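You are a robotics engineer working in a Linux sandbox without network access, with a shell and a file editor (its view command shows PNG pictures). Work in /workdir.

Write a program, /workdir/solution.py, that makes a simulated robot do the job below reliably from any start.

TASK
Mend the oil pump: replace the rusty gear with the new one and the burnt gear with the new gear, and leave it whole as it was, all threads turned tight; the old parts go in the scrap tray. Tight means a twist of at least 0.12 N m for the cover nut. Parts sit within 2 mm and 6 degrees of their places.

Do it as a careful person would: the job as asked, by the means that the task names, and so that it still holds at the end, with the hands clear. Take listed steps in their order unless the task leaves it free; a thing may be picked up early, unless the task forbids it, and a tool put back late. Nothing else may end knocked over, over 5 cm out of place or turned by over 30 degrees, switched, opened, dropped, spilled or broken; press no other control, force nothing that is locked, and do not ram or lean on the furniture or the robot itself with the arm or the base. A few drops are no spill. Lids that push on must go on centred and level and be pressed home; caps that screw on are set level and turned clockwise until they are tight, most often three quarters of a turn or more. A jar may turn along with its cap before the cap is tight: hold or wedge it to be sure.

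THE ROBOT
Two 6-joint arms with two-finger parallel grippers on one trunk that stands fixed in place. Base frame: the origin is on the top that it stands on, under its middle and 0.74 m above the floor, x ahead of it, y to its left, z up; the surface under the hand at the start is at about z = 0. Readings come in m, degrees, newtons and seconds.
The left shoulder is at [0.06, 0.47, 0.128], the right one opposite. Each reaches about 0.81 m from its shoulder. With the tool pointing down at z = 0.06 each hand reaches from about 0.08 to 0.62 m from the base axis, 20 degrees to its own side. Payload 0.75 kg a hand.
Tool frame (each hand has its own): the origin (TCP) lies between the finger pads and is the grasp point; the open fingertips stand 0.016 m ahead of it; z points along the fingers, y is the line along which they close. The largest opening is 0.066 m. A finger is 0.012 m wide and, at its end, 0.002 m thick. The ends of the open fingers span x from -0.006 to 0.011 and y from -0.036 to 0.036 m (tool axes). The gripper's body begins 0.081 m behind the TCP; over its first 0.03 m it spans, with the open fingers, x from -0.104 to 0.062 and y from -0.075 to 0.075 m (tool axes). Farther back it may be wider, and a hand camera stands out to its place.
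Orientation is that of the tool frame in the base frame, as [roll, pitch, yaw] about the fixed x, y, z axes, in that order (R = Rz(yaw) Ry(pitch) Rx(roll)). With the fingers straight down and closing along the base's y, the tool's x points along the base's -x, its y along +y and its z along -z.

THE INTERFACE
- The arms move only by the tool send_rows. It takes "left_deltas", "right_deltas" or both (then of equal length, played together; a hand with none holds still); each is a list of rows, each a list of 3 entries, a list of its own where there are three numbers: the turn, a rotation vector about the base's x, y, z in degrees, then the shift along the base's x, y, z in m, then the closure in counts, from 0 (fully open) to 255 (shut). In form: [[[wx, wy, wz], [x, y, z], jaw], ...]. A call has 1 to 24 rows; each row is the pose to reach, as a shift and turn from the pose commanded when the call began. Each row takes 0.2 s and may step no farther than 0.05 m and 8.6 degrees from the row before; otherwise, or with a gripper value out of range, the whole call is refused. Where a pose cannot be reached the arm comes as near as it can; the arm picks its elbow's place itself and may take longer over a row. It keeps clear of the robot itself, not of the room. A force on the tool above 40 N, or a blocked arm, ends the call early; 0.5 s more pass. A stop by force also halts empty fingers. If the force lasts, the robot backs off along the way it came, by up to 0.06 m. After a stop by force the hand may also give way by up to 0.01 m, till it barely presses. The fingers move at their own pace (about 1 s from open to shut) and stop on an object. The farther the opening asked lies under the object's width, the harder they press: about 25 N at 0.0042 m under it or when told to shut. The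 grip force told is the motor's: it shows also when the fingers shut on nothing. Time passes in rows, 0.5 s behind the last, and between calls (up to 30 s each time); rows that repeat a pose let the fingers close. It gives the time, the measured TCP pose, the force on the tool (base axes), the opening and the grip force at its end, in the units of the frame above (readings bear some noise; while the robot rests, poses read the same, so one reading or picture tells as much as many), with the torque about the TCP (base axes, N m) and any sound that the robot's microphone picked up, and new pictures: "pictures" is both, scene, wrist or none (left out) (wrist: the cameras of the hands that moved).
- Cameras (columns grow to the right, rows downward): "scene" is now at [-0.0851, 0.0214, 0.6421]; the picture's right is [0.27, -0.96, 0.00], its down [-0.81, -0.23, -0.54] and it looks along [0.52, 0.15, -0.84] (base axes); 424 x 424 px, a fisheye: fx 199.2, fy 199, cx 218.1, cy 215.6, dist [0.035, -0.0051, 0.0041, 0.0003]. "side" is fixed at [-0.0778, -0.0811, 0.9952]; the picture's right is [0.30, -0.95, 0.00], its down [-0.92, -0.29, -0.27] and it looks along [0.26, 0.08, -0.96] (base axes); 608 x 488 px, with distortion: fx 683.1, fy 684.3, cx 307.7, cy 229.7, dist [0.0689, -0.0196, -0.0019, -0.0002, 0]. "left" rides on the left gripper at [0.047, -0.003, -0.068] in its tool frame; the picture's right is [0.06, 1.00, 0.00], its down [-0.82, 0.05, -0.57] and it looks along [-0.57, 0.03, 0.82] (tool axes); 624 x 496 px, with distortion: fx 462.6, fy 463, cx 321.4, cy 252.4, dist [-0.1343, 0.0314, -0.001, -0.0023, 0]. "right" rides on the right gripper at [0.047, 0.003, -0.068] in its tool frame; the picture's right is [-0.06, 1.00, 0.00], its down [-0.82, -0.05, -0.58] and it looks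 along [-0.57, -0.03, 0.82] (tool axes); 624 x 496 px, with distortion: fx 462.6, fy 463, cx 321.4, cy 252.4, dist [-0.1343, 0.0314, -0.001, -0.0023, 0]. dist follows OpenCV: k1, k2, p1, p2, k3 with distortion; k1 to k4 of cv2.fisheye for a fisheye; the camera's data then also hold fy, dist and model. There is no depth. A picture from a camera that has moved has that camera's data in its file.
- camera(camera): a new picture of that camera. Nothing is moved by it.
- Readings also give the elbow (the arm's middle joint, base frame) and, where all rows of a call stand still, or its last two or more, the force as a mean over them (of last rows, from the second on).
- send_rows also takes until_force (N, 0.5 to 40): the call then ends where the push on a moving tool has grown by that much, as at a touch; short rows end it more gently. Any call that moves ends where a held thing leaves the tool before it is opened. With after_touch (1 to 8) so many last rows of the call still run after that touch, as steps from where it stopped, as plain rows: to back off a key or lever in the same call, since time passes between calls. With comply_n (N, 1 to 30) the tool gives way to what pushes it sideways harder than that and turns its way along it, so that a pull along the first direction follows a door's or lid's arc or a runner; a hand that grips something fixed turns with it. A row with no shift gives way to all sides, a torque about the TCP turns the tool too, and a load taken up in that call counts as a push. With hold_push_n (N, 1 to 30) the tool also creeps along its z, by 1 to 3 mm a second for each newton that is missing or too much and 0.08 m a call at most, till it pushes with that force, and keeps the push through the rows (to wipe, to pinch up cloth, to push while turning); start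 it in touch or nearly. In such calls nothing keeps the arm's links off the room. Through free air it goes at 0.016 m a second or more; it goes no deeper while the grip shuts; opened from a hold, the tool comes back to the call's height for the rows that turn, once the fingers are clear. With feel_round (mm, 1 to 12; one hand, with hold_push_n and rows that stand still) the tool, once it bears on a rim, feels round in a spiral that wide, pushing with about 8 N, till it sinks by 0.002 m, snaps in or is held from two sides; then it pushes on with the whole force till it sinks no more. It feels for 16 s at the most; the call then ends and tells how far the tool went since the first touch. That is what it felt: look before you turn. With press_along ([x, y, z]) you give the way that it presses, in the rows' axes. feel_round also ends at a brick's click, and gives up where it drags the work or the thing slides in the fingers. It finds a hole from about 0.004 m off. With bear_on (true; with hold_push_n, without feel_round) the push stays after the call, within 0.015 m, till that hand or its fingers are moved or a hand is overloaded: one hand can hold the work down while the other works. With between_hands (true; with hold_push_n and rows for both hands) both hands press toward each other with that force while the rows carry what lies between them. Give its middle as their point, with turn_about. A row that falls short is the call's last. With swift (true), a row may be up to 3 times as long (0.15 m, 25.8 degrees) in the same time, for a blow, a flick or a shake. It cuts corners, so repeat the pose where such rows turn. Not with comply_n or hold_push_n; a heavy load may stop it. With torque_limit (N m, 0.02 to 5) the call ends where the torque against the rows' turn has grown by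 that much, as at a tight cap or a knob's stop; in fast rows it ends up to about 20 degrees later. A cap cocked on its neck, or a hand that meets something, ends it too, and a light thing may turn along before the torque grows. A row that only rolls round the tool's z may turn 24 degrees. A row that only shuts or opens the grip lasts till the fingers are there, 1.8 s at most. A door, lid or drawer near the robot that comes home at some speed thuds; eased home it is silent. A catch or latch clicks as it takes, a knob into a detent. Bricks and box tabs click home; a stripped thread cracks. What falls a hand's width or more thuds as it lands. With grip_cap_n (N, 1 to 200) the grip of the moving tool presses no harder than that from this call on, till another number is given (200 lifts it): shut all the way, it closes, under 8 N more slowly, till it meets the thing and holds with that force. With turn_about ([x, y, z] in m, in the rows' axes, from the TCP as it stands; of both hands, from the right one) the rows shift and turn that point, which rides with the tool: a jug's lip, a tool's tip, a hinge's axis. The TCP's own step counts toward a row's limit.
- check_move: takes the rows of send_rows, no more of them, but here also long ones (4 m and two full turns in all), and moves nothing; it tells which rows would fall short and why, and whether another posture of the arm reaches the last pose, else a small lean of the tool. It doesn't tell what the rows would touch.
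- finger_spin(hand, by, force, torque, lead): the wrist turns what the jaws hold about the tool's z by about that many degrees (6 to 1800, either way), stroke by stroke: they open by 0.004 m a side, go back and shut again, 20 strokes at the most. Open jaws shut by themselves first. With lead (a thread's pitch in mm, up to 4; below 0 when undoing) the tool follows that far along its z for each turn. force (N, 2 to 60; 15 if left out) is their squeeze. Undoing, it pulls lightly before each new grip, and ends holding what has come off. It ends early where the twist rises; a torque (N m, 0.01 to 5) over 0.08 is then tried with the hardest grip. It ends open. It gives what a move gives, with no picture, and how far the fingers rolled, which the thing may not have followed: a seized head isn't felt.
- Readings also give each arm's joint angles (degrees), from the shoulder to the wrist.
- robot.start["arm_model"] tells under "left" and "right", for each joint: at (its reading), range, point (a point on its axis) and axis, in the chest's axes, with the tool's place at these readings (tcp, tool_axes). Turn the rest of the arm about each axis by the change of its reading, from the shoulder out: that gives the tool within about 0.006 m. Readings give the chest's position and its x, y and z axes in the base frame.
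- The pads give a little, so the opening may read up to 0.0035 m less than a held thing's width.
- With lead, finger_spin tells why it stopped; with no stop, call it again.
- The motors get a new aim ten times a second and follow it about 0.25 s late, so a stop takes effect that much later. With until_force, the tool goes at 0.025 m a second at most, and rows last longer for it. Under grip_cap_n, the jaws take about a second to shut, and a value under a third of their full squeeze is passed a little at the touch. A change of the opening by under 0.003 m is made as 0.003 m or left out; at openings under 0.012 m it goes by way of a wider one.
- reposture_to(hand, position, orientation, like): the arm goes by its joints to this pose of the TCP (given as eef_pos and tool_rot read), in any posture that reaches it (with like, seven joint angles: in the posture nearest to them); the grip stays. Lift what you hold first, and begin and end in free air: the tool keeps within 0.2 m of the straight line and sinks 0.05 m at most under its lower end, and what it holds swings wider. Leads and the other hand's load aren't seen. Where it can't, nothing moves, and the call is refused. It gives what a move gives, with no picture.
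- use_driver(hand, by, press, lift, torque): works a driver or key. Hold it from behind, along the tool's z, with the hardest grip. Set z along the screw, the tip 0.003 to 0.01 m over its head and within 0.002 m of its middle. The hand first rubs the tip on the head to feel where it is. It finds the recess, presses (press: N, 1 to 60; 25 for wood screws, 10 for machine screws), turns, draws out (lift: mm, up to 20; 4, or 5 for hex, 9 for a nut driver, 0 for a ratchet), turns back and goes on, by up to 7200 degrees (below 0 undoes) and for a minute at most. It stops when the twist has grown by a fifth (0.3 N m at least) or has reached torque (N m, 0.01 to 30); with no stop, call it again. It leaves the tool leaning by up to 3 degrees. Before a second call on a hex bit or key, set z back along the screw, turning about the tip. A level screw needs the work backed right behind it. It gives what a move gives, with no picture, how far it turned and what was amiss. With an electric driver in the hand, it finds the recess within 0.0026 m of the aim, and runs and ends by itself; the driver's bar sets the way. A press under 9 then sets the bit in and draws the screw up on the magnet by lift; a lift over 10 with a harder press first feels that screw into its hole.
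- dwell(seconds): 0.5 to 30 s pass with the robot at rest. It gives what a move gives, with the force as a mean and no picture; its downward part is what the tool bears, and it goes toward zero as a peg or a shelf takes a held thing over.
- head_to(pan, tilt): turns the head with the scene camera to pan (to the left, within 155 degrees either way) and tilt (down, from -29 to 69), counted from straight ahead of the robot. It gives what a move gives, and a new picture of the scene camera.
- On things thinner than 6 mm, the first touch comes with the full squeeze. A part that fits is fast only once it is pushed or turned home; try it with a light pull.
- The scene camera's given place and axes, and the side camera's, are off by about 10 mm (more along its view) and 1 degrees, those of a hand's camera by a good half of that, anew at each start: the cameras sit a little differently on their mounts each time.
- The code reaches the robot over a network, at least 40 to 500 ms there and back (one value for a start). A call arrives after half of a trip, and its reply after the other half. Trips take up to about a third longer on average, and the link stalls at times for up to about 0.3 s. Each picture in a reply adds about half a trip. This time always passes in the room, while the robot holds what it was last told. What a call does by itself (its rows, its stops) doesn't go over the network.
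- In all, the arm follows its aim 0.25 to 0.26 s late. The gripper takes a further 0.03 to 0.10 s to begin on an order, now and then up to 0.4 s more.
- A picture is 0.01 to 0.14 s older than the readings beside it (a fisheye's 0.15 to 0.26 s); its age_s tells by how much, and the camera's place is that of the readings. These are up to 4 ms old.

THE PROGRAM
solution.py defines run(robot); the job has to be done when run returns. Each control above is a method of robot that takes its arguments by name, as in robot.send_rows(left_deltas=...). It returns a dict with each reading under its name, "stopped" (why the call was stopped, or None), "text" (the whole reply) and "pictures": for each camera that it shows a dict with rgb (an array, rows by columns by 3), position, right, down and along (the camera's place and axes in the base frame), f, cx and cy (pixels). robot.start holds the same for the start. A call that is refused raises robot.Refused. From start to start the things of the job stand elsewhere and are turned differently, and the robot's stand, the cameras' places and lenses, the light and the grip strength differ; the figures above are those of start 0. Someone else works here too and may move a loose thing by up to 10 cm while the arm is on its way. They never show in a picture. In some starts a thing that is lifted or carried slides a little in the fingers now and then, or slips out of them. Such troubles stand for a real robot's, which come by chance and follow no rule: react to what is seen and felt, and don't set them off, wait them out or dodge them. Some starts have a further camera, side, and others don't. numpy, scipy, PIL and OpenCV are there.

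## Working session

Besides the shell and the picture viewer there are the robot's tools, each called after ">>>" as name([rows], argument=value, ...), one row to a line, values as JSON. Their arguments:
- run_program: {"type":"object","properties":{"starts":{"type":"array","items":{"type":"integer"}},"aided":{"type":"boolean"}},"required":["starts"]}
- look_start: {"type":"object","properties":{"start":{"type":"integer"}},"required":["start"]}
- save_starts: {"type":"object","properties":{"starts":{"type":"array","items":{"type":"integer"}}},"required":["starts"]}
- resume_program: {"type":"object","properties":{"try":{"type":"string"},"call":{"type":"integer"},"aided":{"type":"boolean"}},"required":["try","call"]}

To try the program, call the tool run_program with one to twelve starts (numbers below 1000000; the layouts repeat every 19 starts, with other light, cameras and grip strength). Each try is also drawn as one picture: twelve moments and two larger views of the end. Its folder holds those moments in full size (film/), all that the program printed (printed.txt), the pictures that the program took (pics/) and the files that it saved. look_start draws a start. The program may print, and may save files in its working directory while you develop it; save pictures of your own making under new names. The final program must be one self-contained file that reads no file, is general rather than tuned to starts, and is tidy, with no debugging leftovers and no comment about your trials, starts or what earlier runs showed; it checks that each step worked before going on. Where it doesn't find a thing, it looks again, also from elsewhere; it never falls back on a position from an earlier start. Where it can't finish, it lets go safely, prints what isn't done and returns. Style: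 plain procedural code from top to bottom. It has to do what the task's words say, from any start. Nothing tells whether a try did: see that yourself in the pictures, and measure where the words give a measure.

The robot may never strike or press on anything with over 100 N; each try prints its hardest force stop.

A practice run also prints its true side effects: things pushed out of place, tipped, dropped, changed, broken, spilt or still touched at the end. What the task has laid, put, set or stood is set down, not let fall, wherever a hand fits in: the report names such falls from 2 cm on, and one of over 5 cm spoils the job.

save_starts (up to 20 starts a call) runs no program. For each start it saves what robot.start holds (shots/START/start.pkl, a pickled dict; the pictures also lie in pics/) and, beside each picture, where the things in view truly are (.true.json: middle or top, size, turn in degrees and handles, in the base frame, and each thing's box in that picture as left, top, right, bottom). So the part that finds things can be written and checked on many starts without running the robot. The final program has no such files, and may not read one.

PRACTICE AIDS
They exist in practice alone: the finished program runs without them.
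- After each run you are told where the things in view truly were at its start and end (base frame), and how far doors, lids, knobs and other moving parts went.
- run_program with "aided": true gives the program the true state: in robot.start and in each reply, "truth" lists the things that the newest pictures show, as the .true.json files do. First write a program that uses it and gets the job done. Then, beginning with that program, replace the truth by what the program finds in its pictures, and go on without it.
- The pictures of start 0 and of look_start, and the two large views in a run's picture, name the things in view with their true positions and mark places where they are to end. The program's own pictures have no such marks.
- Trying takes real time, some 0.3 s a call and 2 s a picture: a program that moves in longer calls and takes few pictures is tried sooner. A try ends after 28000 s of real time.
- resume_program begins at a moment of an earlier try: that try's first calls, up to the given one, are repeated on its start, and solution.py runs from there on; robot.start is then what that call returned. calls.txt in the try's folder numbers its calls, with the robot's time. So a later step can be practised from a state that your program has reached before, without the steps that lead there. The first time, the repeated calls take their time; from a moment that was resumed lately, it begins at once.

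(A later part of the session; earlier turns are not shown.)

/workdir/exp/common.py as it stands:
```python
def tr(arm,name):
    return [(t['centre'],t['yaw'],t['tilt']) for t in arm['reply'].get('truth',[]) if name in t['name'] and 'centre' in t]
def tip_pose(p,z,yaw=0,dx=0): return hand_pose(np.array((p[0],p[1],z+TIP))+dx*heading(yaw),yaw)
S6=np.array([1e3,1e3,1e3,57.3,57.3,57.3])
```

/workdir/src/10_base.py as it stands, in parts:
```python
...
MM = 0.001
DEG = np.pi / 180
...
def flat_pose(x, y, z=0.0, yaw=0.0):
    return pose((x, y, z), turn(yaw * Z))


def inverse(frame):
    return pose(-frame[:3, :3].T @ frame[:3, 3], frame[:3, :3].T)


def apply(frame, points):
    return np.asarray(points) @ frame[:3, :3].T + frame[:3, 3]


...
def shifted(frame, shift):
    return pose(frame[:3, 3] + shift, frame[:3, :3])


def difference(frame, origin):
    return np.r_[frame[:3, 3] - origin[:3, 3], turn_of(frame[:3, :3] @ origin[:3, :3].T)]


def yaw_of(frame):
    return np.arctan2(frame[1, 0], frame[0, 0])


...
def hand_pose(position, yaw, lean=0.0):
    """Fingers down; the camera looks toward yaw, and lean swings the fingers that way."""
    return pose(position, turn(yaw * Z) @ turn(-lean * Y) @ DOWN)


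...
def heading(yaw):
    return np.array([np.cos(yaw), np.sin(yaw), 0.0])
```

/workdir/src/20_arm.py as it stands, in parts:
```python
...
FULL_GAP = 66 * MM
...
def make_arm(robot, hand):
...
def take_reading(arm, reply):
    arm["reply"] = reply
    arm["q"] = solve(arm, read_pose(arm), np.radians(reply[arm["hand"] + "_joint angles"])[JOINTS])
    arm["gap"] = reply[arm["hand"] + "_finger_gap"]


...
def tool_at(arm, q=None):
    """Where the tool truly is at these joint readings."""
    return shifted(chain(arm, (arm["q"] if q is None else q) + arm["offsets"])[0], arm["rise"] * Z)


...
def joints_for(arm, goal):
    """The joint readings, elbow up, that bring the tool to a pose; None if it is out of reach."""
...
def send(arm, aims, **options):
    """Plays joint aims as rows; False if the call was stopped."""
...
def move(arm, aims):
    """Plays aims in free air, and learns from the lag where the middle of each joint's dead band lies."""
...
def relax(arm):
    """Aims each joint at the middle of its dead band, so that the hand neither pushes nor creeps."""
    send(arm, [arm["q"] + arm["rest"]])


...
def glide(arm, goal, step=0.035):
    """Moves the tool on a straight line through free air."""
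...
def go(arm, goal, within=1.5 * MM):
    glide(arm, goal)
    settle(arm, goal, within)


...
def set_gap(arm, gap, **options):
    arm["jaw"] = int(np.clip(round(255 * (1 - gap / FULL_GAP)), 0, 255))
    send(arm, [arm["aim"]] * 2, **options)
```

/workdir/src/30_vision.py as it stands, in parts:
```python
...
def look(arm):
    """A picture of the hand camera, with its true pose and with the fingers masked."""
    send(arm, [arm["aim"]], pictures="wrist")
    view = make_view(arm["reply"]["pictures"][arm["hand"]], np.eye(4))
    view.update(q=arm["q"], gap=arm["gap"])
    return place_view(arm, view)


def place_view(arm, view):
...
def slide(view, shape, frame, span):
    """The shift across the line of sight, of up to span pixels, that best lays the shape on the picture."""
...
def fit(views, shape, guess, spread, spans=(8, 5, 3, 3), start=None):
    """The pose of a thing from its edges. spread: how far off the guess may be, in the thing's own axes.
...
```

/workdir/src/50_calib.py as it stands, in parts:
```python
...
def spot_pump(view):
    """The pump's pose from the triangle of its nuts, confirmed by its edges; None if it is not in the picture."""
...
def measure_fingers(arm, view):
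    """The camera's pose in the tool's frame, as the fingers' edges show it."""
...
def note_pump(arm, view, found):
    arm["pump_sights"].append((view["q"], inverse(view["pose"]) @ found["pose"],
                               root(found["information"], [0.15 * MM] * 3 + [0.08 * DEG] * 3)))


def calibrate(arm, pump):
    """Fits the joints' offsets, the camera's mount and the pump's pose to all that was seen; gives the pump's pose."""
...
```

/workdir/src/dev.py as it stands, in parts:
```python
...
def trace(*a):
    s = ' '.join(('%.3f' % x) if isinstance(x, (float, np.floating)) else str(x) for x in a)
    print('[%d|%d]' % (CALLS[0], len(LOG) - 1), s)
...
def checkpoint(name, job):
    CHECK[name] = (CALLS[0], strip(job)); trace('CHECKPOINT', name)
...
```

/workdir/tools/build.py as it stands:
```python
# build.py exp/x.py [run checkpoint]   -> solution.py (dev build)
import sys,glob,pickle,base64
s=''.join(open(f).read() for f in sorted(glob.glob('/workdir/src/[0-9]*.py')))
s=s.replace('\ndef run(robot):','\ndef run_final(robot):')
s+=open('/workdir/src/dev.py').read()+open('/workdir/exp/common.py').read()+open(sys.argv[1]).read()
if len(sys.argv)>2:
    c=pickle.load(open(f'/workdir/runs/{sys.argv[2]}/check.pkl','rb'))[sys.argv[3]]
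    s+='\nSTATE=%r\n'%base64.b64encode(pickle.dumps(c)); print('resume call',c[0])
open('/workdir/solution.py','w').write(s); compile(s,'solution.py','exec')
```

>>> resume_program(try="014_start2", call=943, aided=true)

```text
start 2: the program ran to its end; ended at 1269 s after 181 calls; force stops 0; side effects: none; picture: runs/015_start2/film.png
truly, at the start (base frame, m): new gear middle [0.267, -0.372, 0.026], turned -173.0 degrees; new gear middle [0.379, -0.22, 0.026], turned -47.0 degrees; pump cover middle [0.236, -0.02, 0.061], turned -90.0 degrees; cover nut middle [0.2, 0.027, 0.063], turned -90.0 degrees; cover nut middle [0.2, -0.067, 0.063], turned -90.0 degrees; cover nut middle [0.272, -0.02, 0.063], turned -90.0 degrees; scrap tray top [0.193, 0.185, 0.004], turned -69.0 degrees; leaflet middle [0.483, 0.081, 0.133], turned -91.0 degrees; scrap tray middle [0.193, 0.185, 0.014], turned -69.0 degrees; gear rack middle [0.295, -0.24, 0.01], turned -90.0 degrees; spanner middle [0.5, -0.42, 0.004], turned -30.0 degrees
truly, at the end (base frame, m): pump cover middle [0.236, -0.02, 0.061], turned -90.0 degrees; cover nut middle [0.205, -0.149, 0.007], turned 148.0 degrees; cover nut middle [0.272, -0.02, 0.063], turned -37.0 degrees; cover nut middle [0.125, -0.148, 0.007], turned 28.0 degrees; rusty gear middle [0.185, 0.219, 0.027], turned -90.0 degrees; burnt gear middle [0.208, 0.167, 0.027], turned -80.0 degrees; scrap tray top [0.193, 0.185, 0.004], turned -69.0 degrees; leaflet middle [0.483, 0.081, 0.133], turned -91.0 degrees; scrap tray middle [0.193, 0.185, 0.014], turned -69.0 degrees; gear rack middle [0.295, -0.24, 0.01], turned -90.0 degrees
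043|100] rolled tip [262.92  -9.19  63.14] yaw -59.4 tilt 0.6 gap 13.2 29.200 F [1.0, 1.7, 0.6] Mz 0.010 None
[1047|104] open 13 1 tip [263.12  -9.48  63.28] yaw 59.9 tilt 0.2 gap 24.1 0.000 F [4.4, 8.4, -0.3] Mz -0.020 None
[1050|107] rolled tip [262.85  -9.29  63.23] yaw -59.2 tilt 0.5 gap 13.2 29.000 F [-0.4, -3.0, -2.9] Mz 0.070 None
[1054|111] open 14 1 tip [263.54  -9.6   62.65] yaw 60.0 tilt 0.2 gap 24.1 0.100 F [3.8, 8.6, -0.2] Mz -0.020 None
[1057|114] rolled tip [262.75  -9.    62.03] yaw -59.3 tilt 0.5 gap 13.2 29.200 F [0.0, 0.7, -3.4] Mz 0.090 None
[1060|117] open 15 0 tip [262.95  -9.11  61.7 ] yaw 60.3 tilt 0.5 gap 24.1 0.100 F [1.6, 4.6, 0.2] Mz 0.000 None
[1063|120] rolled tip [262.89  -8.8   61.67] yaw -59.1 tilt 0.8 gap 13.2 28.900 F [-1.2, -1.6, -3.3] Mz 0.040 None
[1067|124] open 16 1 tip [262.99  -9.57  61.5 ] yaw 60.1 tilt 0.3 gap 24.1 0.100 F [4.2, 9.9, -0.2] Mz 0.000 None
[1070|127] rolled tip [262.45  -8.66  61.36] yaw -59.1 tilt 0.2 gap 13.2 28.900 F [2.4, 4.5, -1.5] Mz 0.010 None
[1073|130] open 17 0 tip [262.75  -9.36  61.72] yaw 60.5 tilt 0.3 gap 24.1 0.000 F [1.1, 3.1, -0.3] Mz -0.010 None
[1075|132] CHECKPOINT near
[1081|138] 17 5 yaw 30.979 lag 0.513 Mz 0.050 gap 13.200 28.900
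[1087|144] 17 11 yaw 1.040 lag 0.534 Mz 0.040 gap 13.200 29.000
[1093|150] 17 17 yaw -29.077 lag 0.439 Mz 0.020 gap 13.200 29.200
[1099|156] 17 23 yaw -58.263 lag 1.331 Mz 0.220 gap 13.200 28.300
[1103|160] open 18 1 tip [263.55  -9.66  60.72] yaw 60.2 tilt 0.4 gap 24.1 0.100 F [4.3, 10.1, -0.4] Mz -0.010 None
[1106|163] 18 0 yaw 57.060 lag 1.718 Mz 0.230 gap 13.200 29.200
[1107|164] 18 1 yaw 52.441 lag 2.113 Mz 0.310 gap 13.200 28.100
[1108|165] 18 2 yaw 47.635 lag 2.304 Mz 0.310 gap 13.900 29.200
[1109|166] 18 3 yaw 42.226 lag 1.889 Mz 0.280 gap 14.200 29.400
[1110|167] 18 4 yaw 36.809 lag 1.267 Mz 0.180 gap 14.500 28.800
[1111|168] 18 5 yaw 30.807 lag 0.294 Mz 0.030 gap 14.200 28.900
[1112|169] 18 6 yaw 26.592 lag 0.964 Mz 0.150 gap 14.200 29.600
[1116|173] 18 10 yaw 7.054 lag 1.229 Mz 0.100 gap 12.500 29.100
[1117|174] 18 11 yaw 1.747 lag 0.827 Mz 0.150 gap 12.200 29.600
[1118|175] 18 12 yaw -1.154 lag 2.895 Mz 0.390 gap 12.500 29.200
[1119|176] 18 13 yaw -6.154 lag 2.847 Mz 0.420 gap 12.500 28.700
[1120|177] [([0.205, -0.149, 0.007], 148.0, 0), ([0.272, -0.02, 0.063], -37.0, 0), ([0.125, -0.148, 0.007], 28.0, 0)]
[1120|177] TEXT 
[1123|180] [([0.205, -0.149, 0.007], 148.0, 0), ([0.272, -0.02, 0.063], -37.0, 0), ([0.125, -0.148, 0.007], 28.0, 0)]
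```

```bash
cd /workdir && cat runs/015_start2/printed.txt | cut -c1-180 | head -44
```

```text
[955|12] pin 5 7 [ 0.38  0.5  -1.06]
[956|13] sunk [0.57 0.67 0.36] [ 0.15 -0.12 -0.17] [-2.6, -5.3, 0.1]
[957|14] [([0.205, -0.149, 0.007], 148.0, 0), ([0.272, -0.02, 0.071], -30.0, 0), ([0.125, -0.148, 0.007], 28.0, 0)]
[959|16] push [0.36 0.28 1.46] [-1.4, -2.4, 5.6] [([0.205, -0.149, 0.007], 148.0, 0), ([0.272, -0.02, 0.07], -30.0, 0), ([0.125, -0.148, 0.007], 28.0, 0)]
[960|17] first tip [262.96  -9.1   65.07] yaw -58.1 tilt 0.5 gap 13.2 28.500 F [-1.8, -5.6, 2.2] Mz 0.020 None
[966|23] open 1 3 tip [262.68  -9.09  68.31] yaw 60.0 tilt 0.2 gap 24.1 0.000 F [3.1, 7.1, -1.9] Mz -0.050 None
[969|26] rolled tip [262.86  -9.01  67.98] yaw -59.6 tilt 0.7 gap 13.2 28.600 F [-0.8, -3.5, -1.5] Mz 0.030 None
[974|31] open 2 2 tip [263.47  -8.31  67.92] yaw 60.0 tilt 0.3 gap 24.1 0.100 F [4.2, 9.8, 0.0] Mz -0.050 None
[977|34] rolled tip [263.4   -9.79  67.81] yaw -59.3 tilt 0.2 gap 13.2 29.200 F [-1.6, -3.7, -3.1] Mz 0.070 None
[980|37] open 3 0 tip [263.49 -10.04  66.97] yaw 60.3 tilt 0.3 gap 24.1 0.100 F [1.2, 1.7, 0.0] Mz 0.010 None
[983|40] rolled tip [262.54  -8.76  66.71] yaw -59.1 tilt 0.4 gap 13.2 28.800 F [0.1, -1.1, -3.2] Mz 0.090 None
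[986|43] open 4 0 tip [262.87  -9.12  65.64] yaw 60.6 tilt 0.4 gap 24.1 0.000 F [3.2, 6.3, 0.7] Mz -0.010 None
[989|46] rolled tip [262.94  -8.96  65.14] yaw -58.8 tilt 0.6 gap 13.2 28.900 F [0.0, -0.2, -4.0] Mz 0.070 None
[993|50] open 5 1 tip [263.85  -9.1   66.59] yaw 59.8 tilt 0.3 gap 24.1 0.100 F [5.0, 9.4, -0.6] Mz -0.020 None
[996|53] rolled tip [262.89  -9.37  66.11] yaw -59.7 tilt 0.5 gap 13.2 28.600 F [-0.4, -0.6, -2.4] Mz 0.040 None
[1000|57] open 6 1 tip [262.12  -9.22  66.42] yaw 59.9 tilt 0.2 gap 24.1 0.100 F [4.3, 9.6, -0.4] Mz -0.030 None
[1003|60] rolled tip [262.67  -8.94  66.05] yaw -59.5 tilt 0.5 gap 13.2 29.300 F [0.6, -0.8, -2.5] Mz 0.040 None
[1007|64] open 7 1 tip [263.    -9.9   65.55] yaw 60.3 tilt 0.3 gap 24.1 0.100 F [3.5, 9.6, 0.2] Mz -0.040 None
[1010|67] rolled tip [262.44  -8.28  65.51] yaw -58.9 tilt 0.4 gap 13.2 29.000 F [1.1, 2.0, -3.5] Mz 0.060 None
[1014|71] open 8 1 tip [262.6   -9.43  65.21] yaw 59.9 tilt 0.2 gap 24.1 0.100 F [4.0, 9.3, 0.4] Mz -0.030 None
[1017|74] rolled tip [262.55  -8.72  64.77] yaw -59.2 tilt 0.4 gap 13.2 29.100 F [0.6, 0.8, -2.6] Mz 0.050 None
[1020|77] open 9 0 tip [262.52  -9.29  64.19] yaw 60.2 tilt 0.6 gap 24.1 0.000 F [2.6, 7.0, 0.3] Mz -0.050 None
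[1023|80] rolled tip [262.79  -8.75  63.56] yaw -59.3 tilt 0.8 gap 13.2 29.000 F [0.4, 1.9, -4.1] Mz 0.030 None
[1027|84] open 10 1 tip [263.99  -9.39  64.39] yaw 60.0 tilt 0.1 gap 24.1 0.000 F [3.8, 9.1, 0.5] Mz 0.010 None
[1030|87] rolled tip [262.71  -9.02  63.75] yaw -59.2 tilt 0.2 gap 13.2 29.300 F [0.7, 0.5, -1.6] Mz 0.060 None
[1033|90] open 11 0 tip [263.12  -9.39  63.84] yaw 60.3 tilt 0.3 gap 24.1 0.000 F [1.7, 1.8, 0.8] Mz -0.030 None
[1036|93] rolled tip [262.47  -8.6   62.8 ] yaw -58.9 tilt 0.4 gap 13.2 29.000 F [3.0, 6.2, -3.3] Mz 0.010 None
[1040|97] open 12 1 tip [263.73  -9.36  63.18] yaw 59.9 tilt 0.2 gap 24.1 0.100 F [2.1, 4.6, -1.3] Mz 0.010 None
[1043|100] rolled tip [262.92  -9.19  63.14] yaw -59.4 tilt 0.6 gap 13.2 29.200 F [1.0, 1.7, 0.6] Mz 0.010 None
[1047|104] open 13 1 tip [263.12  -9.48  63.28] yaw 59.9 tilt 0.2 gap 24.1 0.000 F [4.4, 8.4, -0.3] Mz -0.020 None
[1050|107] rolled tip [262.85  -9.29  63.23] yaw -59.2 tilt 0.5 gap 13.2 29.000 F [-0.4, -3.0, -2.9] Mz 0.070 None
[1054|111] open 14 1 tip [263.54  -9.6   62.65] yaw 60.0 tilt 0.2 gap 24.1 0.100 F [3.8, 8.6, -0.2] Mz -0.020 None
[1057|114] rolled tip [262.75  -9.    62.03] yaw -59.3 tilt 0.5 gap 13.2 29.200 F [0.0, 0.7, -3.4] Mz 0.090 None
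[1060|117] open 15 0 tip [262.95  -9.11  61.7 ] yaw 60.3 tilt 0.5 gap 24.1 0.100 F [1.6, 4.6, 0.2] Mz 0.000 None
[1063|120] rolled tip [262.89  -8.8   61.67] yaw -59.1 tilt 0.8 gap 13.2 28.900 F [-1.2, -1.6, -3.3] Mz 0.040 None
[1067|124] open 16 1 tip [262.99  -9.57  61.5 ] yaw 60.1 tilt 0.3 gap 24.1 0.100 F [4.2, 9.9, -0.2] Mz 0.000 None
[1070|127] rolled tip [262.45  -8.66  61.36] yaw -59.1 tilt 0.2 gap 13.2 28.900 F [2.4, 4.5, -1.5] Mz 0.010 None
[1073|130] open 17 0 tip [262.75  -9.36  61.72] yaw 60.5 tilt 0.3 gap 24.1 0.000 F [1.1, 3.1, -0.3] Mz -0.010 None
[1075|132] CHECKPOINT near
[1081|138] 17 5 yaw 30.979 lag 0.513 Mz 0.050 gap 13.200 28.900
[1087|144] 17 11 yaw 1.040 lag 0.534 Mz 0.040 gap 13.200 29.000
[1093|150] 17 17 yaw -29.077 lag 0.439 Mz 0.020 gap 13.200 29.200
[1099|156] 17 23 yaw -58.263 lag 1.331 Mz 0.220 gap 13.200 28.300
[1103|160] open 18 1 tip [263.55  -9.66  60.72] yaw 60.2 tilt 0.4 gap 24.1 0.100 F [4.3, 10.1, -0.4] Mz -0.010 None
```

```bash
cd /workdir
cat > exp/e9.py <<'EOF'
def polar(angle,r,z,lean):
    return hand_pose(np.array([0.06,-0.47,z])+r*heading(angle*DEG),angle*DEG,lean*DEG)
def main(robot):
    arm=make_arm(robot,'right'); left=make_arm(robot,'left')
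    T=robot.start['truth']
    c=[t for t in T if t['name']=='pump cover'][0]['centre']
    p=tool_at(left)[:3,3]; glide(left,hand_pose((p[0],max(p[1],0.1),0.31),0)); glide(left,hand_pose((0.25,0.45,0.31),0)); take_reading(arm,left['reply'])
    p=tool_at(arm)[:3,3]; glide(arm,hand_pose((p[0]-0.03,p[1]-0.04,0.31),0))
    for a,r,l in ((75,0.41,5),(72,0.36,-20),(50,0.40,-5),(25,0.40,-10),(0,0.36,-15),(0,0.2,-25),(35,0.2,-25),(65,0.2,-25),(95,0.2,-25)):
        g=polar(a,r,0.31,l)
        if joints_for(arm,g) is None: trace('unreach',a,r,l); continue
        glide(arm,g); look(arm); trace('survey',a,r,l)
    glide(arm,hand_pose((max(c[0]-0.05,0.12),-0.15,0.3),0))
    c=(max(c[0],0.2),c[1]) 
    arm["pump_sights"], arm["finger_sights"] = [], []
    go(arm, hand_pose((max(c[0] - 0.09,0.12), c[1]-0.02, 0.21), 0, -15*DEG), 5 * MM)
    for gap in (40 * MM, FULL_GAP):
        set_gap(arm, gap); view = look(arm); measure_fingers(arm, view)
    arm["mount"] = inverse(arm["finger_sights"][-1]["pose"])
    found = spot_pump(place_view(arm, view)); note_pump(arm, view, found)
    pump = calibrate(arm, found["pose"])
    for yaw, back, height, lean in ((0, 10, 150, 0), (30, 10, 160, 0), (70, 30, 150, 0), (90, 10, 140, 12),(55, 0, 140, 15), (0, 0, 140, -12), (-35, 0, 150, 0), (-55, 0, 160, 0)):
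        goal = hand_pose(pump[:3, 3] - back * MM * heading(yaw * DEG) + height * MM * Z, yaw * DEG, lean * DEG)
        if joints_for(arm, goal) is None: continue
        glide(arm, goal); view = look(arm)
        start = shifted(pump, slide(view, closed_pump_shape, pump, 20))
        found = fit([view], closed_pump_shape, pump, [0.01] * 3 + [0.05] * 3, (10, 6, 4, 3), start)
        trace("calib", yaw, difference(found["pose"], pump) * S6, found["share"], found["count"])
        if found["share"] > 0.65 and found["count"] > 70:
            note_pump(arm, view, found); pump = calibrate(arm, pump)
    trace("calibrated", np.degrees(arm["offsets"]), arm["rise"], arm["mount"][:3, 3] * 1e3, pump[:2, 3], yaw_of(pump) / DEG, arm["misfit"])
    job=dict(arm=arm,pump=pump,truth=T); checkpoint('cal',job)
    sh=np.array([0.06,-0.47,0]); c=np.array([t for t in T if t['name']=='pump cover'][0]['centre'])-[0.006,0,0]
    fix=pump@inverse(flat_pose(c[0],c[1]))
    glide(arm,hand_pose((0.18,-0.22,0.2),45*DEG))
    for t in T:
        if t['name']!='new gear': continue
        g=apply(fix,t['centre']); g[2]=0; a0=np.arctan2(*(g-sh)[1::-1])
        if g[0]<0.12: a0=10*DEG if g[1]>-0.25 else a0
        for dy,back,h,lean in ((0,40,170,0),(0,10,100,0),(0,0,110,-25))+(((-50,10,110,0),(-100,10,110,0),(110,10,110,0),(170,10,110,0),(-50,10,110,20)) if t['tilt']>5 else ()):
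            y=a0+dy*DEG; goal=hand_pose(g-back*MM*heading(y)+h*MM*Z,y,lean*DEG)
            if joints_for(arm,goal) is None or (g[0]>0.36 and g[1]>-0.26 and dy>100): continue
            glide(arm,goal); look(arm); trace('gear',g,t['tilt'],t['yaw'])
        glide(arm,hand_pose((0.2,-0.27,0.2),45*DEG))
    if c[0]>0.25:
        for pos,y,l in (((0.2,-0.25,0.15),128,35),((0.2,-0.25,0.3),128,60),((0.3,0,0.2),180,30),((0.15,-0.05,0.25),0,30),((0.15,-0.05,0.25),30,40),((0.25,0.1,0.25),90,60)):
            goal=hand_pose(pos,y*DEG,l*DEG)
            if joints_for(arm,goal) is None: continue
            glide(arm,goal); look(arm); trace('misc',pos)
EOF
python tools/build.py exp/e9.py
```

```text
(no output)
```

>>> run_program(starts=[0,12,14,6,13,11,9,19,31,33], aided=true)

```text
start 0: the program ran to its end; ended at 121 s after 64 calls; force stops 0; side effects: none; picture: runs/016_start0/film.png
truly, at the start (base frame, m): new gear middle [0.151, -0.031, 0.026], turned 170.0 degrees; new gear middle [0.433, -0.229, 0.02], turned 92.0 degrees; pump cover middle [0.286, -0.02, 0.061], turned -90.0 degrees; cover nut middle [0.25, 0.027, 0.063], turned -90.0 degrees; cover nut middle [0.25, -0.067, 0.063], turned -90.0 degrees; cover nut middle [0.322, -0.02, 0.063], turned -90.0 degrees; scrap tray top [0.248, 0.192, 0.004], turned -53.0 degrees; leaflet middle [0.513, 0.06, 0.133], turned -95.0 degrees; gear rack middle [0.344, -0.24, 0.01], turned -90.0 degrees; scrap tray middle [0.248, 0.192, 0.014], turned -53.0 degrees; spanner middle [0.55, -0.42, 0.004], turned -30.0 degrees
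truly, at the end (base frame, m): new gear middle [0.151, -0.031, 0.026], turned 170.0 degrees; new gear middle [0.433, -0.229, 0.02], turned 92.0 degrees; pump cover middle [0.286, -0.02, 0.061], turned -90.0 degrees; cover nut middle [0.25, 0.027, 0.063], turned -90.0 degrees; cover nut middle [0.25, -0.067, 0.063], turned -90.0 degrees; cover nut middle [0.322, -0.02, 0.063], turned -90.0 degrees; scrap tray top [0.248, 0.192, 0.004], turned -53.0 degrees; scrap tray middle [0.248, 0.192, 0.014], turned -53.0 degrees; leaflet middle [0.514, 0.063, 0.133], turned -95.0 degrees; gear rack middle [0.344, -0.24, 0.01], turned -90.0 degrees
[5|5] survey 75 0.410 5
[5|5] unreach 72 0.360 -20
[7|7] survey 50 0.400 -5
[7|7] unreach 25 0.400 -10
[7|7] unreach 0 0.360 -15
[7|7] unreach 0 0.200 -25
[7|7] unreach 35 0.200 -25
[7|7] unreach 65 0.200 -25
[7|7] unreach 95 0.200 -25
[15|15] calib 0 [-0.3   0.05 -1.4  -0.13  0.1   0.02] 0.952 160
[17|17] calib 30 [ 0.65 -0.12 -0.04  0.08 -0.12  0.13] 0.955 190
[19|19] calib 70 [-0.91 -0.08 -0.86  0.1  -0.03  0.01] 0.968 181
[21|21] calib 90 [-0.38  0.26 -0.62 -0.07 -0.08 -0.08] 0.960 143
[23|23] calib 55 [-0.06  0.18  0.15 -0.04  0.12  0.11] 0.908 118
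[25|25] calib 0 [-0.25  0.08 -0.08 -0.    0.22  0.07] 0.977 208
[27|27] calib -35 [-0.33 -0.24  0.13 -0.08  0.41 -0.08] 0.947 177
[29|29] calib -55 [-0.43 -0.09  0.11 -0.02  0.4  -0.13] 0.949 167
[29|29] calibrated [ 0.   -0.14  0.47  0.65 -0.01 -0.11] -0.002 [ 49.11   0.41 -70.42] [ 0.28 -0.02] 0.769 0.975
[29|29] CHECKPOINT cal
[32|32] gear [ 0.15 -0.03  0.  ] 0 170.000
[34|34] gear [ 0.15 -0.03  0.  ] 0 170.000
[36|36] gear [ 0.15 -0.03  0.  ] 0 170.000
[39|39] gear [ 0.43 -0.23  0.  ] 128 92.000
[41|41] gear [ 0.43 -0.23  0.  ] 128 92.000
[43|43] gear [ 0.43 -0.23  0.  ] 128 92.000
[45|45] gear [ 0.43 -0.23  0.  ] 128 92.000
[47|47] gear [ 0.43 -0.23  0.  ] 128 92.000
[49|49] gear [ 0.43 -0.23  0.  ] 128 92.000
[53|53] misc (0.2, -0.25, 0.15)
[55|55] misc (0.2, -0.25, 0.3)
[59|59] misc (0.15, -0.05, 0.25)
[61|61] misc (0.15, -0.05, 0.25)
[64|64] misc (0.25, 0.1, 0.25)

start 12: the program ran to its end; ended at 24 s after 14 calls; force stops 0; side effects: none; picture: runs/016_start12/film.png
truly, at the start (base frame, m): new gear middle [0.226, -0.318, 0.023], turned 83.0 degrees; new gear middle [0.104, -0.035, 0.026], turned -123.0 degrees; pump cover middle [0.236, -0.02, 0.061], turned -90.0 degrees; cover nut middle [0.2, 0.027, 0.063], turned -90.0 degrees; cover nut middle [0.2, -0.067, 0.063], turned -90.0 degrees; cover nut middle [0.272, -0.02, 0.063], turned -90.0 degrees; scrap tray top [0.142, 0.17, 0.004], turned -73.0 degrees; gear rack middle [0.295, -0.262, 0.01], turned -106.0 degrees; leaflet middle [0.472, 0.101, 0.133], turned -82.0 degrees; scrap tray middle [0.142, 0.17, 0.014], turned -73.0 degrees; spanner middle [0.5, -0.42, 0.004], turned -30.0 degrees
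truly, at the end (base frame, m): new gear middle [0.226, -0.318, 0.023], turned 83.0 degrees; new gear middle [0.104, -0.035, 0.026], turned -123.0 degrees; pump cover middle [0.236, -0.02, 0.061], turned -90.0 degrees; cover nut middle [0.2, 0.027, 0.063], turned -90.0 degrees; cover nut middle [0.2, -0.067, 0.063], turned -90.0 degrees; cover nut middle [0.272, -0.02, 0.063], turned -90.0 degrees; scrap tray top [0.142, 0.17, 0.004], turned -73.0 degrees; scrap tray middle [0.142, 0.17, 0.014], turned -73.0 degrees; gear rack middle [0.295, -0.262, 0.01], turned -106.0 degrees; leaflet middle [0.472, 0.101, 0.133], turned -82.0 degrees
[5|5] survey 75 0.410 5
[5|5] unreach 72 0.360 -20
[7|7] survey 50 0.400 -5
[7|7] unreach 25 0.400 -10
[7|7] unreach 0 0.360 -15
[7|7] unreach 0 0.200 -25
[7|7] unreach 35 0.200 -25
[7|7] unreach 65 0.200 -25
[7|7] unreach 95 0.200 -25
Traceback (most recent call last):
  File "solution.py", line 763, in run
    try: main(robot)
         ~~~~^^^^^^^
  File "solution.py", line 789, in main
    arm["mount"] = inverse(arm["finger_sights"][-1]["pose"])
                           ~~~~~~~~~~~~~~~~~~~~^^^^
IndexError: list index out of range

start 14: the program ran to its end; ended at 0 s after 0 calls; force stops 0; side effects: none; picture: runs/016_start14/film.png
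truly, at the start (base frame, m): new gear middle [0.108, -0.198, 0.02], turned -103.0 degrees; new gear middle [0.338, -0.268, 0.026], turned -116.0 degrees; pump cover middle [0.236, -0.07, 0.061], turned -90.0 degrees; cover nut middle [0.2, -0.023, 0.063], turned -90.0 degrees; cover nut middle [0.2, -0.117, 0.063], turned -90.0 degrees; cover nut middle [0.272, -0.07, 0.063], turned -90.0 degrees; scrap tray top [0.275, 0.179, 0.004], turned -63.0 degrees; leaflet middle [0.5, -0.056, 0.133], turned -92.0 degrees; scrap tray middle [0.275, 0.179, 0.014], turned -63.0 degrees; gear rack middle [0.168, -0.282, 0.01], turned -99.0 degrees; spanner middle [0.5, -0.47, 0.004], turned -30.0 degrees
truly, at the end (base frame, m): new gear middle [0.108, -0.198, 0.02], turned -103.0 degrees; new gear middle [0.338, -0.268, 0.026], turned -116.0 degrees; pump cover middle [0.236, -0.07, 0.061], turned -90.0 degrees; cover nut middle [0.2, -0.023, 0.063], turned -90.0 degrees; cover nut middle [0.2, -0.117, 0.063], turned -90.0 degrees; cover nut middle [0.272, -0.07, 0.063], turned -90.0 degrees; scrap tray top [0.275, 0.179, 0.004], turned -63.0 degrees; leaflet middle [0.5, -0.056, 0.133], turned -92.0 degrees; scrap tray middle [0.275, 0.179, 0.014], turned -63.0 degrees; gear rack middle [0.168, -0.282, 0.01], turned -99.0 degrees; spanner middle [0.5, -0.47, 0.004], turned -30.0 degrees
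Traceback (most recent call last):
  File "solution.py", line 763, in run
    try: main(robot)
         ~~~~^^^^^^^
  File "solution.py", line 777, in main
    p=tool_at(left)[:3,3]; glide(left,hand_pose((p[0],max(p[1],0.1),0.31),0)); glide(left,hand_pose((0.25,0.45,0.31),0)); take_reading(arm,left['reply'])
                           ~~~~~^^^^^^^^^^^^^^^^^^^^^^^^^^^^^^^^^^^^^^^^^^^^^
  File "solution.py", line 225, in glide
    raise Stuck("a place is out of reach")
<run_path>.Stuck: a place is out of reach

start 6: the program ran to its end; ended at 73 s after 44 calls; force stops 0; side effects: none; picture: runs/016_start6/film.png
truly, at the start (base frame, m): new gear middle [0.079, -0.203, 0.026], turned -137.0 degrees; new gear middle [0.267, -0.335, 0.026], turned -165.0 degrees; pump cover middle [0.136, -0.07, 0.061], turned -90.0 degrees; cover nut middle [0.1, -0.023, 0.063], turned -90.0 degrees; cover nut middle [0.1, -0.117, 0.063], turned -90.0 degrees; cover nut middle [0.172, -0.07, 0.063], turned -90.0 degrees; scrap tray top [0.106, 0.203, 0.004], turned -100.0 degrees; spanner middle [0.4, -0.47, 0.004], turned -30.0 degrees; gear rack middle [0.195, -0.29, 0.01], turned -90.0 degrees; leaflet middle [0.366, -0.044, 0.133], turned -88.0 degrees; scrap tray middle [0.106, 0.203, 0.014], turned -100.0 degrees
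truly, at the end (base frame, m): new gear middle [0.079, -0.203, 0.026], turned -137.0 degrees; new gear middle [0.267, -0.335, 0.026], turned -165.0 degrees; pump cover middle [0.136, -0.07, 0.061], turned -90.0 degrees; cover nut middle [0.1, -0.023, 0.063], turned -90.0 degrees; cover nut middle [0.1, -0.117, 0.063], turned -90.0 degrees; cover nut middle [0.172, -0.07, 0.063], turned -90.0 degrees; scrap tray top [0.106, 0.203, 0.004], turned -100.0 degrees; gear rack middle [0.195, -0.29, 0.01], turned -90.0 degrees; leaflet middle [0.382, -0.031, 0.133], turned -85.0 degrees; spanner middle [0.4, -0.47, 0.004], turned -30.0 degrees; scrap tray middle [0.106, 0.203, 0.014], turned -100.0 degrees
[5|5] survey 75 0.410 5
[5|5] unreach 72 0.360 -20
[7|7] survey 50 0.400 -5
[7|7] unreach 25 0.400 -10
[7|7] unreach 0 0.360 -15
[7|7] unreach 0 0.200 -25
[7|7] unreach 35 0.200 -25
[7|7] unreach 65 0.200 -25
[7|7] unreach 95 0.200 -25
[15|15] calib 0 [ 1.18  3.57  0.65  0.66  0.24 -0.19] 0.831 148
[17|17] calib 30 [-0.36  1.68  0.15  0.21 -0.44  0.13] 0.896 172
[19|19] calib 70 [-2.43  1.88  0.88  0.09 -0.94  0.08] 0.922 189
[21|21] calib 90 [-1.67  1.42  1.67  0.06 -0.8  -0.16] 0.933 139
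[23|23] calib 55 [ 0.59  2.04  1.64 -0.12  0.36  0.12] 0.844 108
[25|25] calib 0 [-0.3  -0.99 -0.72 -0.05  0.45 -0.2 ] 0.892 190
[27|27] calib -35 [ 2.69 -0.42 -0.01  0.43  0.8   0.08] 0.905 171
[29|29] calib -55 [ 1.89 -0.89 -0.38  0.34  0.82  0.  ] 0.923 167
[29|29] calibrated [ 0.   -0.24  1.69 -2.05 -0.04 -1.26] 0.014 [ 51.19   0.8  -63.33] [ 0.13 -0.07] -0.804 4.516
[29|29] CHECKPOINT cal
[32|32] gear [ 0.08 -0.2   0.  ] 0 -137.000
[34|34] gear [ 0.08 -0.2   0.  ] 0 -137.000
[36|36] gear [ 0.08 -0.2   0.  ] 0 -137.000
[39|39] gear [ 0.26 -0.34  0.  ] 0 -165.000
[41|41] gear [ 0.26 -0.34  0.  ] 0 -165.000
[43|43] gear [ 0.26 -0.34  0.  ] 0 -165.000

start 13: the program ran to its end; ended at 0 s after 0 calls; force stops 0; side effects: none; picture: runs/016_start13/film.png
truly, at the start (base frame, m): new gear middle [0.162, -0.172, 0.026], turned -114.0 degrees; new gear middle [0.11, -0.321, 0.026], turned 19.0 degrees; pump cover middle [0.186, -0.07, 0.061], turned -90.0 degrees; cover nut middle [0.15, -0.023, 0.063], turned -90.0 degrees; cover nut middle [0.15, -0.117, 0.063], turned -90.0 degrees; cover nut middle [0.222, -0.07, 0.063], turned -90.0 degrees; scrap tray top [0.06, 0.172, 0.004], turned -69.0 degrees; leaflet middle [0.448, -0.141, 0.133], turned -98.0 degrees; gear rack middle [0.245, -0.29, 0.01], turned -90.0 degrees; scrap tray middle [0.06, 0.172, 0.014], turned -69.0 degrees; spanner middle [0.45, -0.47, 0.004], turned -30.0 degrees
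truly, at the end (base frame, m): new gear middle [0.162, -0.172, 0.026], turned -114.0 degrees; new gear middle [0.11, -0.321, 0.026], turned 19.0 degrees; pump cover middle [0.186, -0.07, 0.061], turned -90.0 degrees; cover nut middle [0.15, -0.023, 0.063], turned -90.0 degrees; cover nut middle [0.15, -0.117, 0.063], turned -90.0 degrees; cover nut middle [0.222, -0.07, 0.063], turned -90.0 degrees; scrap tray top [0.06, 0.172, 0.004], turned -69.0 degrees; leaflet middle [0.448, -0.141, 0.133], turned -98.0 degrees; gear rack middle [0.245, -0.29, 0.01], turned -90.0 degrees; scrap tray middle [0.06, 0.172, 0.014], turned -69.0 degrees; spanner middle [0.45, -0.47, 0.004], turned -30.0 degrees
Traceback (most recent call last):
  File "solution.py", line 763, in run
    try: main(robot)
         ~~~~^^^^^^^
  File "solution.py", line 777, in main
    p=tool_at(left)[:3,3]; glide(left,hand_pose((p[0],max(p[1],0.1),0.31),0)); glide(left,hand_pose((0.25,0.45,0.31),0)); take_reading(arm,left['reply'])
                           ~~~~~^^^^^^^^^^^^^^^^^^^^^^^^^^^^^^^^^^^^^^^^^^^^^
  File "solution.py", line 225, in glide
    raise Stuck("a place is out of reach")
<run_path>.Stuck: a place is out of reach

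start 11: the program ran to its end; ended at 0 s after 0 calls; force stops 0; side effects: none; picture: runs/016_start11/film.png
truly, at the start (base frame, m): new gear middle [0.362, -0.227, 0.026], turned -136.0 degrees; new gear middle [0.171, -0.221, 0.026], turned 122.0 degrees; pump cover middle [0.186, -0.02, 0.061], turned -90.0 degrees; cover nut middle [0.15, 0.027, 0.063], turned -90.0 degrees; cover nut middle [0.15, -0.067, 0.063], turned -90.0 degrees; cover nut middle [0.222, -0.02, 0.063], turned -90.0 degrees; scrap tray top [0.093, 0.22, 0.004], turned -68.0 degrees; leaflet middle [0.383, 0.07, 0.133], turned -84.0 degrees; gear rack middle [0.245, -0.24, 0.01], turned -90.0 degrees; scrap tray middle [0.093, 0.22, 0.014], turned -68.0 degrees; spanner middle [0.45, -0.42, 0.004], turned -30.0 degrees
truly, at the end (base frame, m): new gear middle [0.362, -0.227, 0.026], turned -136.0 degrees; new gear middle [0.171, -0.221, 0.026], turned 122.0 degrees; pump cover middle [0.186, -0.02, 0.061], turned -90.0 degrees; cover nut middle [0.15, 0.027, 0.063], turned -90.0 degrees; cover nut middle [0.15, -0.067, 0.063], turned -90.0 degrees; cover nut middle [0.222, -0.02, 0.063], turned -90.0 degrees; scrap tray top [0.093, 0.22, 0.004], turned -68.0 degrees; leaflet middle [0.383, 0.07, 0.133], turned -84.0 degrees; gear rack middle [0.245, -0.24, 0.01], turned -90.0 degrees; scrap tray middle [0.093, 0.22, 0.014], turned -68.0 degrees; spanner middle [0.45, -0.42, 0.004], turned -30.0 degrees
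Traceback (most recent call last):
  File "solution.py", line 763, in run
    try: main(robot)
         ~~~~^^^^^^^
  File "solution.py", line 777, in main
    p=tool_at(left)[:3,3]; glide(left,hand_pose((p[0],max(p[1],0.1),0.31),0)); glide(left,hand_pose((0.25,0.45,0.31),0)); take_reading(arm,left['reply'])
                           ~~~~~^^^^^^^^^^^^^^^^^^^^^^^^^^^^^^^^^^^^^^^^^^^^^
  File "solution.py", line 225, in glide
    raise Stuck("a place is out of reach")
<run_path>.Stuck: a place is out of reach

start 9: the program ran to its end; ended at 0 s after 0 calls; force stops 0; side effects: none; picture: runs/016_start9/film.png
truly, at the start (base frame, m): new gear middle [0.121, -0.111, 0.026], turned -49.0 degrees; new gear middle [0.296, -0.277, 0.026], turned 179.0 degrees; pump cover middle [0.336, -0.07, 0.061], turned -90.0 degrees; cover nut middle [0.3, -0.023, 0.063], turned -90.0 degrees; cover nut middle [0.3, -0.117, 0.063], turned -90.0 degrees; cover nut middle [0.372, -0.07, 0.063], turned -90.0 degrees; scrap tray top [0.32, 0.17, 0.004], turned -54.0 degrees; scrap tray middle [0.32, 0.17, 0.014], turned -54.0 degrees; gear rack middle [0.395, -0.29, 0.01], turned -90.0 degrees; leaflet middle [0.619, -0.042, 0.133], turned -89.0 degrees
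truly, at the end (base frame, m): new gear middle [0.121, -0.111, 0.026], turned -49.0 degrees; new gear middle [0.296, -0.277, 0.026], turned 179.0 degrees; pump cover middle [0.336, -0.07, 0.061], turned -90.0 degrees; cover nut middle [0.3, -0.023, 0.063], turned -90.0 degrees; cover nut middle [0.3, -0.117, 0.063], turned -90.0 degrees; cover nut middle [0.372, -0.07, 0.063], turned -90.0 degrees; scrap tray top [0.32, 0.17, 0.004], turned -54.0 degrees; scrap tray middle [0.32, 0.17, 0.014], turned -54.0 degrees; gear rack middle [0.395, -0.29, 0.01], turned -90.0 degrees; leaflet middle [0.619, -0.042, 0.133], turned -89.0 degrees
Traceback (most recent call last):
  File "solution.py", line 763, in run
    try: main(robot)
         ~~~~^^^^^^^
  File "solution.py", line 777, in main
    p=tool_at(left)[:3,3]; glide(left,hand_pose((p[0],max(p[1],0.1),0.31),0)); glide(left,hand_pose((0.25,0.45,0.31),0)); take_reading(arm,left['reply'])
                           ~~~~~^^^^^^^^^^^^^^^^^^^^^^^^^^^^^^^^^^^^^^^^^^^^^
  File "solution.py", line 225, in glide
    raise Stuck("a place is out of reach")
<run_path>.Stuck: a place is out of reach

start 19: the program ran to its end; ended at 141 s after 64 calls; force stops 0; side effects: none; picture: runs/016_start19/film.png
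truly, at the start (base frame, m): new gear middle [0.151, -0.031, 0.026], turned 170.0 degrees; new gear middle [0.433, -0.229, 0.02], turned 92.0 degrees; pump cover middle [0.286, -0.02, 0.061], turned -90.0 degrees; cover nut middle [0.25, 0.027, 0.063], turned -90.0 degrees; cover nut middle [0.25, -0.067, 0.063], turned -90.0 degrees; cover nut middle [0.322, -0.02, 0.063], turned -90.0 degrees; scrap tray top [0.248, 0.192, 0.004], turned -53.0 degrees; leaflet middle [0.513, 0.06, 0.133], turned -95.0 degrees; gear rack middle [0.344, -0.24, 0.01], turned -90.0 degrees; scrap tray middle [0.248, 0.192, 0.014], turned -53.0 degrees; spanner middle [0.55, -0.42, 0.004], turned -30.0 degrees
truly, at the end (base frame, m): new gear middle [0.151, -0.031, 0.026], turned 170.0 degrees; new gear middle [0.433, -0.229, 0.02], turned 92.0 degrees; pump cover middle [0.286, -0.02, 0.061], turned -90.0 degrees; cover nut middle [0.25, 0.027, 0.063], turned -90.0 degrees; cover nut middle [0.25, -0.067, 0.063], turned -90.0 degrees; cover nut middle [0.322, -0.02, 0.063], turned -90.0 degrees; scrap tray top [0.248, 0.192, 0.004], turned -53.0 degrees; scrap tray middle [0.248, 0.192, 0.014], turned -53.0 degrees; leaflet middle [0.514, 0.062, 0.133], turned -95.0 degrees; gear rack middle [0.344, -0.24, 0.01], turned -90.0 degrees
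[5|5] survey 75 0.410 5
[5|5] unreach 72 0.360 -20
[7|7] survey 50 0.400 -5
[7|7] unreach 25 0.400 -10
[7|7] unreach 0 0.360 -15
[7|7] unreach 0 0.200 -25
[7|7] unreach 35 0.200 -25
[7|7] unreach 65 0.200 -25
[7|7] unreach 95 0.200 -25
[15|15] calib 0 [-0.43  0.04 -0.76 -0.01  0.07  0.07] 0.964 162
[17|17] calib 30 [ 0.12 -0.33 -0.41  0.03  0.01  0.03] 0.963 182
[19|19] calib 70 [-0.36  0.41 -0.41  0.24 -0.09 -0.08] 0.951 173
[21|21] calib 90 [ 0.03  0.06 -0.69 -0.01 -0.34 -0.1 ] 0.940 140
[23|23] calib 55 [-0.15 -0.22  0.38 -0.14  0.04  0.03] 0.903 112
[25|25] calib 0 [-0.22 -0.3  -0.34  0.01  0.15 -0.07] 0.963 183
[27|27] calib -35 [-0.49  0.01  0.08  0.04  0.39 -0.07] 0.949 169
[29|29] calib -55 [-0.29 -0.11  0.34  0.    0.21  0.04] 0.972 175
[29|29] calibrated [ 0.   -0.16  0.47  0.71 -0.02 -0.1 ] -0.002 [ 44.29   6.45 -62.78] [ 0.28 -0.02] 0.740 0.896
[29|29] CHECKPOINT cal
[32|32] gear [ 0.15 -0.03  0.  ] 0 170.000
[34|34] gear [ 0.15 -0.03  0.  ] 0 170.000
[36|36] gear [ 0.15 -0.03  0.  ] 0 170.000
[39|39] gear [ 0.43 -0.23  0.  ] 128 92.000
[41|41] gear [ 0.43 -0.23  0.  ] 128 92.000
[43|43] gear [ 0.43 -0.23  0.  ] 128 92.000
[45|45] gear [ 0.43 -0.23  0.  ] 128 92.000
[47|47] gear [ 0.43 -0.23  0.  ] 128 92.000
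[49|49] gear [ 0.43 -0.23  0.  ] 128 92.000
[53|53] misc (0.2, -0.25, 0.15)
[55|55] misc (0.2, -0.25, 0.3)
[59|59] misc (0.15, -0.05, 0.25)
[61|61] misc (0.15, -0.05, 0.25)
[64|64] misc (0.25, 0.1, 0.25)

start 31: the program ran to its end; ended at 0 s after 0 calls; force stops 0; side effects: none; picture: runs/016_start31/film.png
truly, at the start (base frame, m): new gear middle [0.226, -0.318, 0.023], turned 83.0 degrees; new gear middle [0.104, -0.035, 0.026], turned -123.0 degrees; pump cover middle [0.236, -0.02, 0.061], turned -90.0 degrees; cover nut middle [0.2, 0.027, 0.063], turned -90.0 degrees; cover nut middle [0.2, -0.067, 0.063], turned -90.0 degrees; cover nut middle [0.272, -0.02, 0.063], turned -90.0 degrees; scrap tray top [0.142, 0.17, 0.004], turned -73.0 degrees; leaflet middle [0.472, 0.101, 0.133], turned -82.0 degrees; gear rack middle [0.295, -0.262, 0.01], turned -106.0 degrees; scrap tray middle [0.142, 0.17, 0.014], turned -73.0 degrees; spanner middle [0.5, -0.42, 0.004], turned -30.0 degrees
truly, at the end (base frame, m): new gear middle [0.226, -0.318, 0.023], turned 83.0 degrees; new gear middle [0.104, -0.035, 0.026], turned -123.0 degrees; pump cover middle [0.236, -0.02, 0.061], turned -90.0 degrees; cover nut middle [0.2, 0.027, 0.063], turned -90.0 degrees; cover nut middle [0.2, -0.067, 0.063], turned -90.0 degrees; cover nut middle [0.272, -0.02, 0.063], turned -90.0 degrees; scrap tray top [0.142, 0.17, 0.004], turned -73.0 degrees; leaflet middle [0.472, 0.101, 0.133], turned -82.0 degrees; gear rack middle [0.295, -0.262, 0.01], turned -106.0 degrees; scrap tray middle [0.142, 0.17, 0.014], turned -73.0 degrees; spanner middle [0.5, -0.42, 0.004], turned -30.0 degrees
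Traceback (most recent call last):
  File "solution.py", line 763, in run
    try: main(robot)
         ~~~~^^^^^^^
  File "solution.py", line 777, in main
    p=tool_at(left)[:3,3]; glide(left,hand_pose((p[0],max(p[1],0.1),0.31),0)); glide(left,hand_pose((0.25,0.45,0.31),0)); take_reading(arm,left['reply'])
                           ~~~~~^^^^^^^^^^^^^^^^^^^^^^^^^^^^^^^^^^^^^^^^^^^^^
  File "solution.py", line 225, in glide
    raise Stuck("a place is out of reach")
<run_path>.Stuck: a place is out of reach

start 33: the program ran to its end; ended at 0 s after 0 calls; force stops 0; side effects: none; picture: runs/016_start33/film.png
truly, at the start (base frame, m): new gear middle [0.108, -0.198, 0.02], turned -102.0 degrees; new gear middle [0.338, -0.268, 0.026], turned -116.0 degrees; pump cover middle [0.236, -0.07, 0.061], turned -90.0 degrees; cover nut middle [0.2, -0.023, 0.063], turned -90.0 degrees; cover nut middle [0.2, -0.117, 0.063], turned -90.0 degrees; cover nut middle [0.272, -0.07, 0.063], turned -90.0 degrees; scrap tray top [0.274, 0.179, 0.004], turned -63.0 degrees; leaflet middle [0.5, -0.056, 0.133], turned -92.0 degrees; scrap tray middle [0.274, 0.179, 0.014], turned -63.0 degrees; gear rack middle [0.168, -0.282, 0.01], turned -99.0 degrees
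truly, at the end (base frame, m): new gear middle [0.108, -0.198, 0.02], turned -102.0 degrees; new gear middle [0.338, -0.268, 0.026], turned -116.0 degrees; pump cover middle [0.236, -0.07, 0.061], turned -90.0 degrees; cover nut middle [0.2, -0.023, 0.063], turned -90.0 degrees; cover nut middle [0.2, -0.117, 0.063], turned -90.0 degrees; cover nut middle [0.272, -0.07, 0.063], turned -90.0 degrees; scrap tray top [0.274, 0.179, 0.004], turned -63.0 degrees; leaflet middle [0.5, -0.056, 0.133], turned -92.0 degrees; scrap tray middle [0.274, 0.179, 0.014], turned -63.0 degrees; gear rack middle [0.168, -0.282, 0.01], turned -99.0 degrees
Traceback (most recent call last):
  File "solution.py", line 763, in run
    try: main(robot)
         ~~~~^^^^^^^
  File "solution.py", line 777, in main
    p=tool_at(left)[:3,3]; glide(left,hand_pose((p[0],max(p[1],0.1),0.31),0)); glide(left,hand_pose((0.25,0.45,0.31),0)); take_reading(arm,left['reply'])
                           ~~~~~^^^^^^^^^^^^^^^^^^^^^^^^^^^^^^^^^^^^^^^^^^^^^
  File "solution.py", line 225, in glide
    raise Stuck("a place is out of reach")
<run_path>.Stuck: a place is out of reach
```

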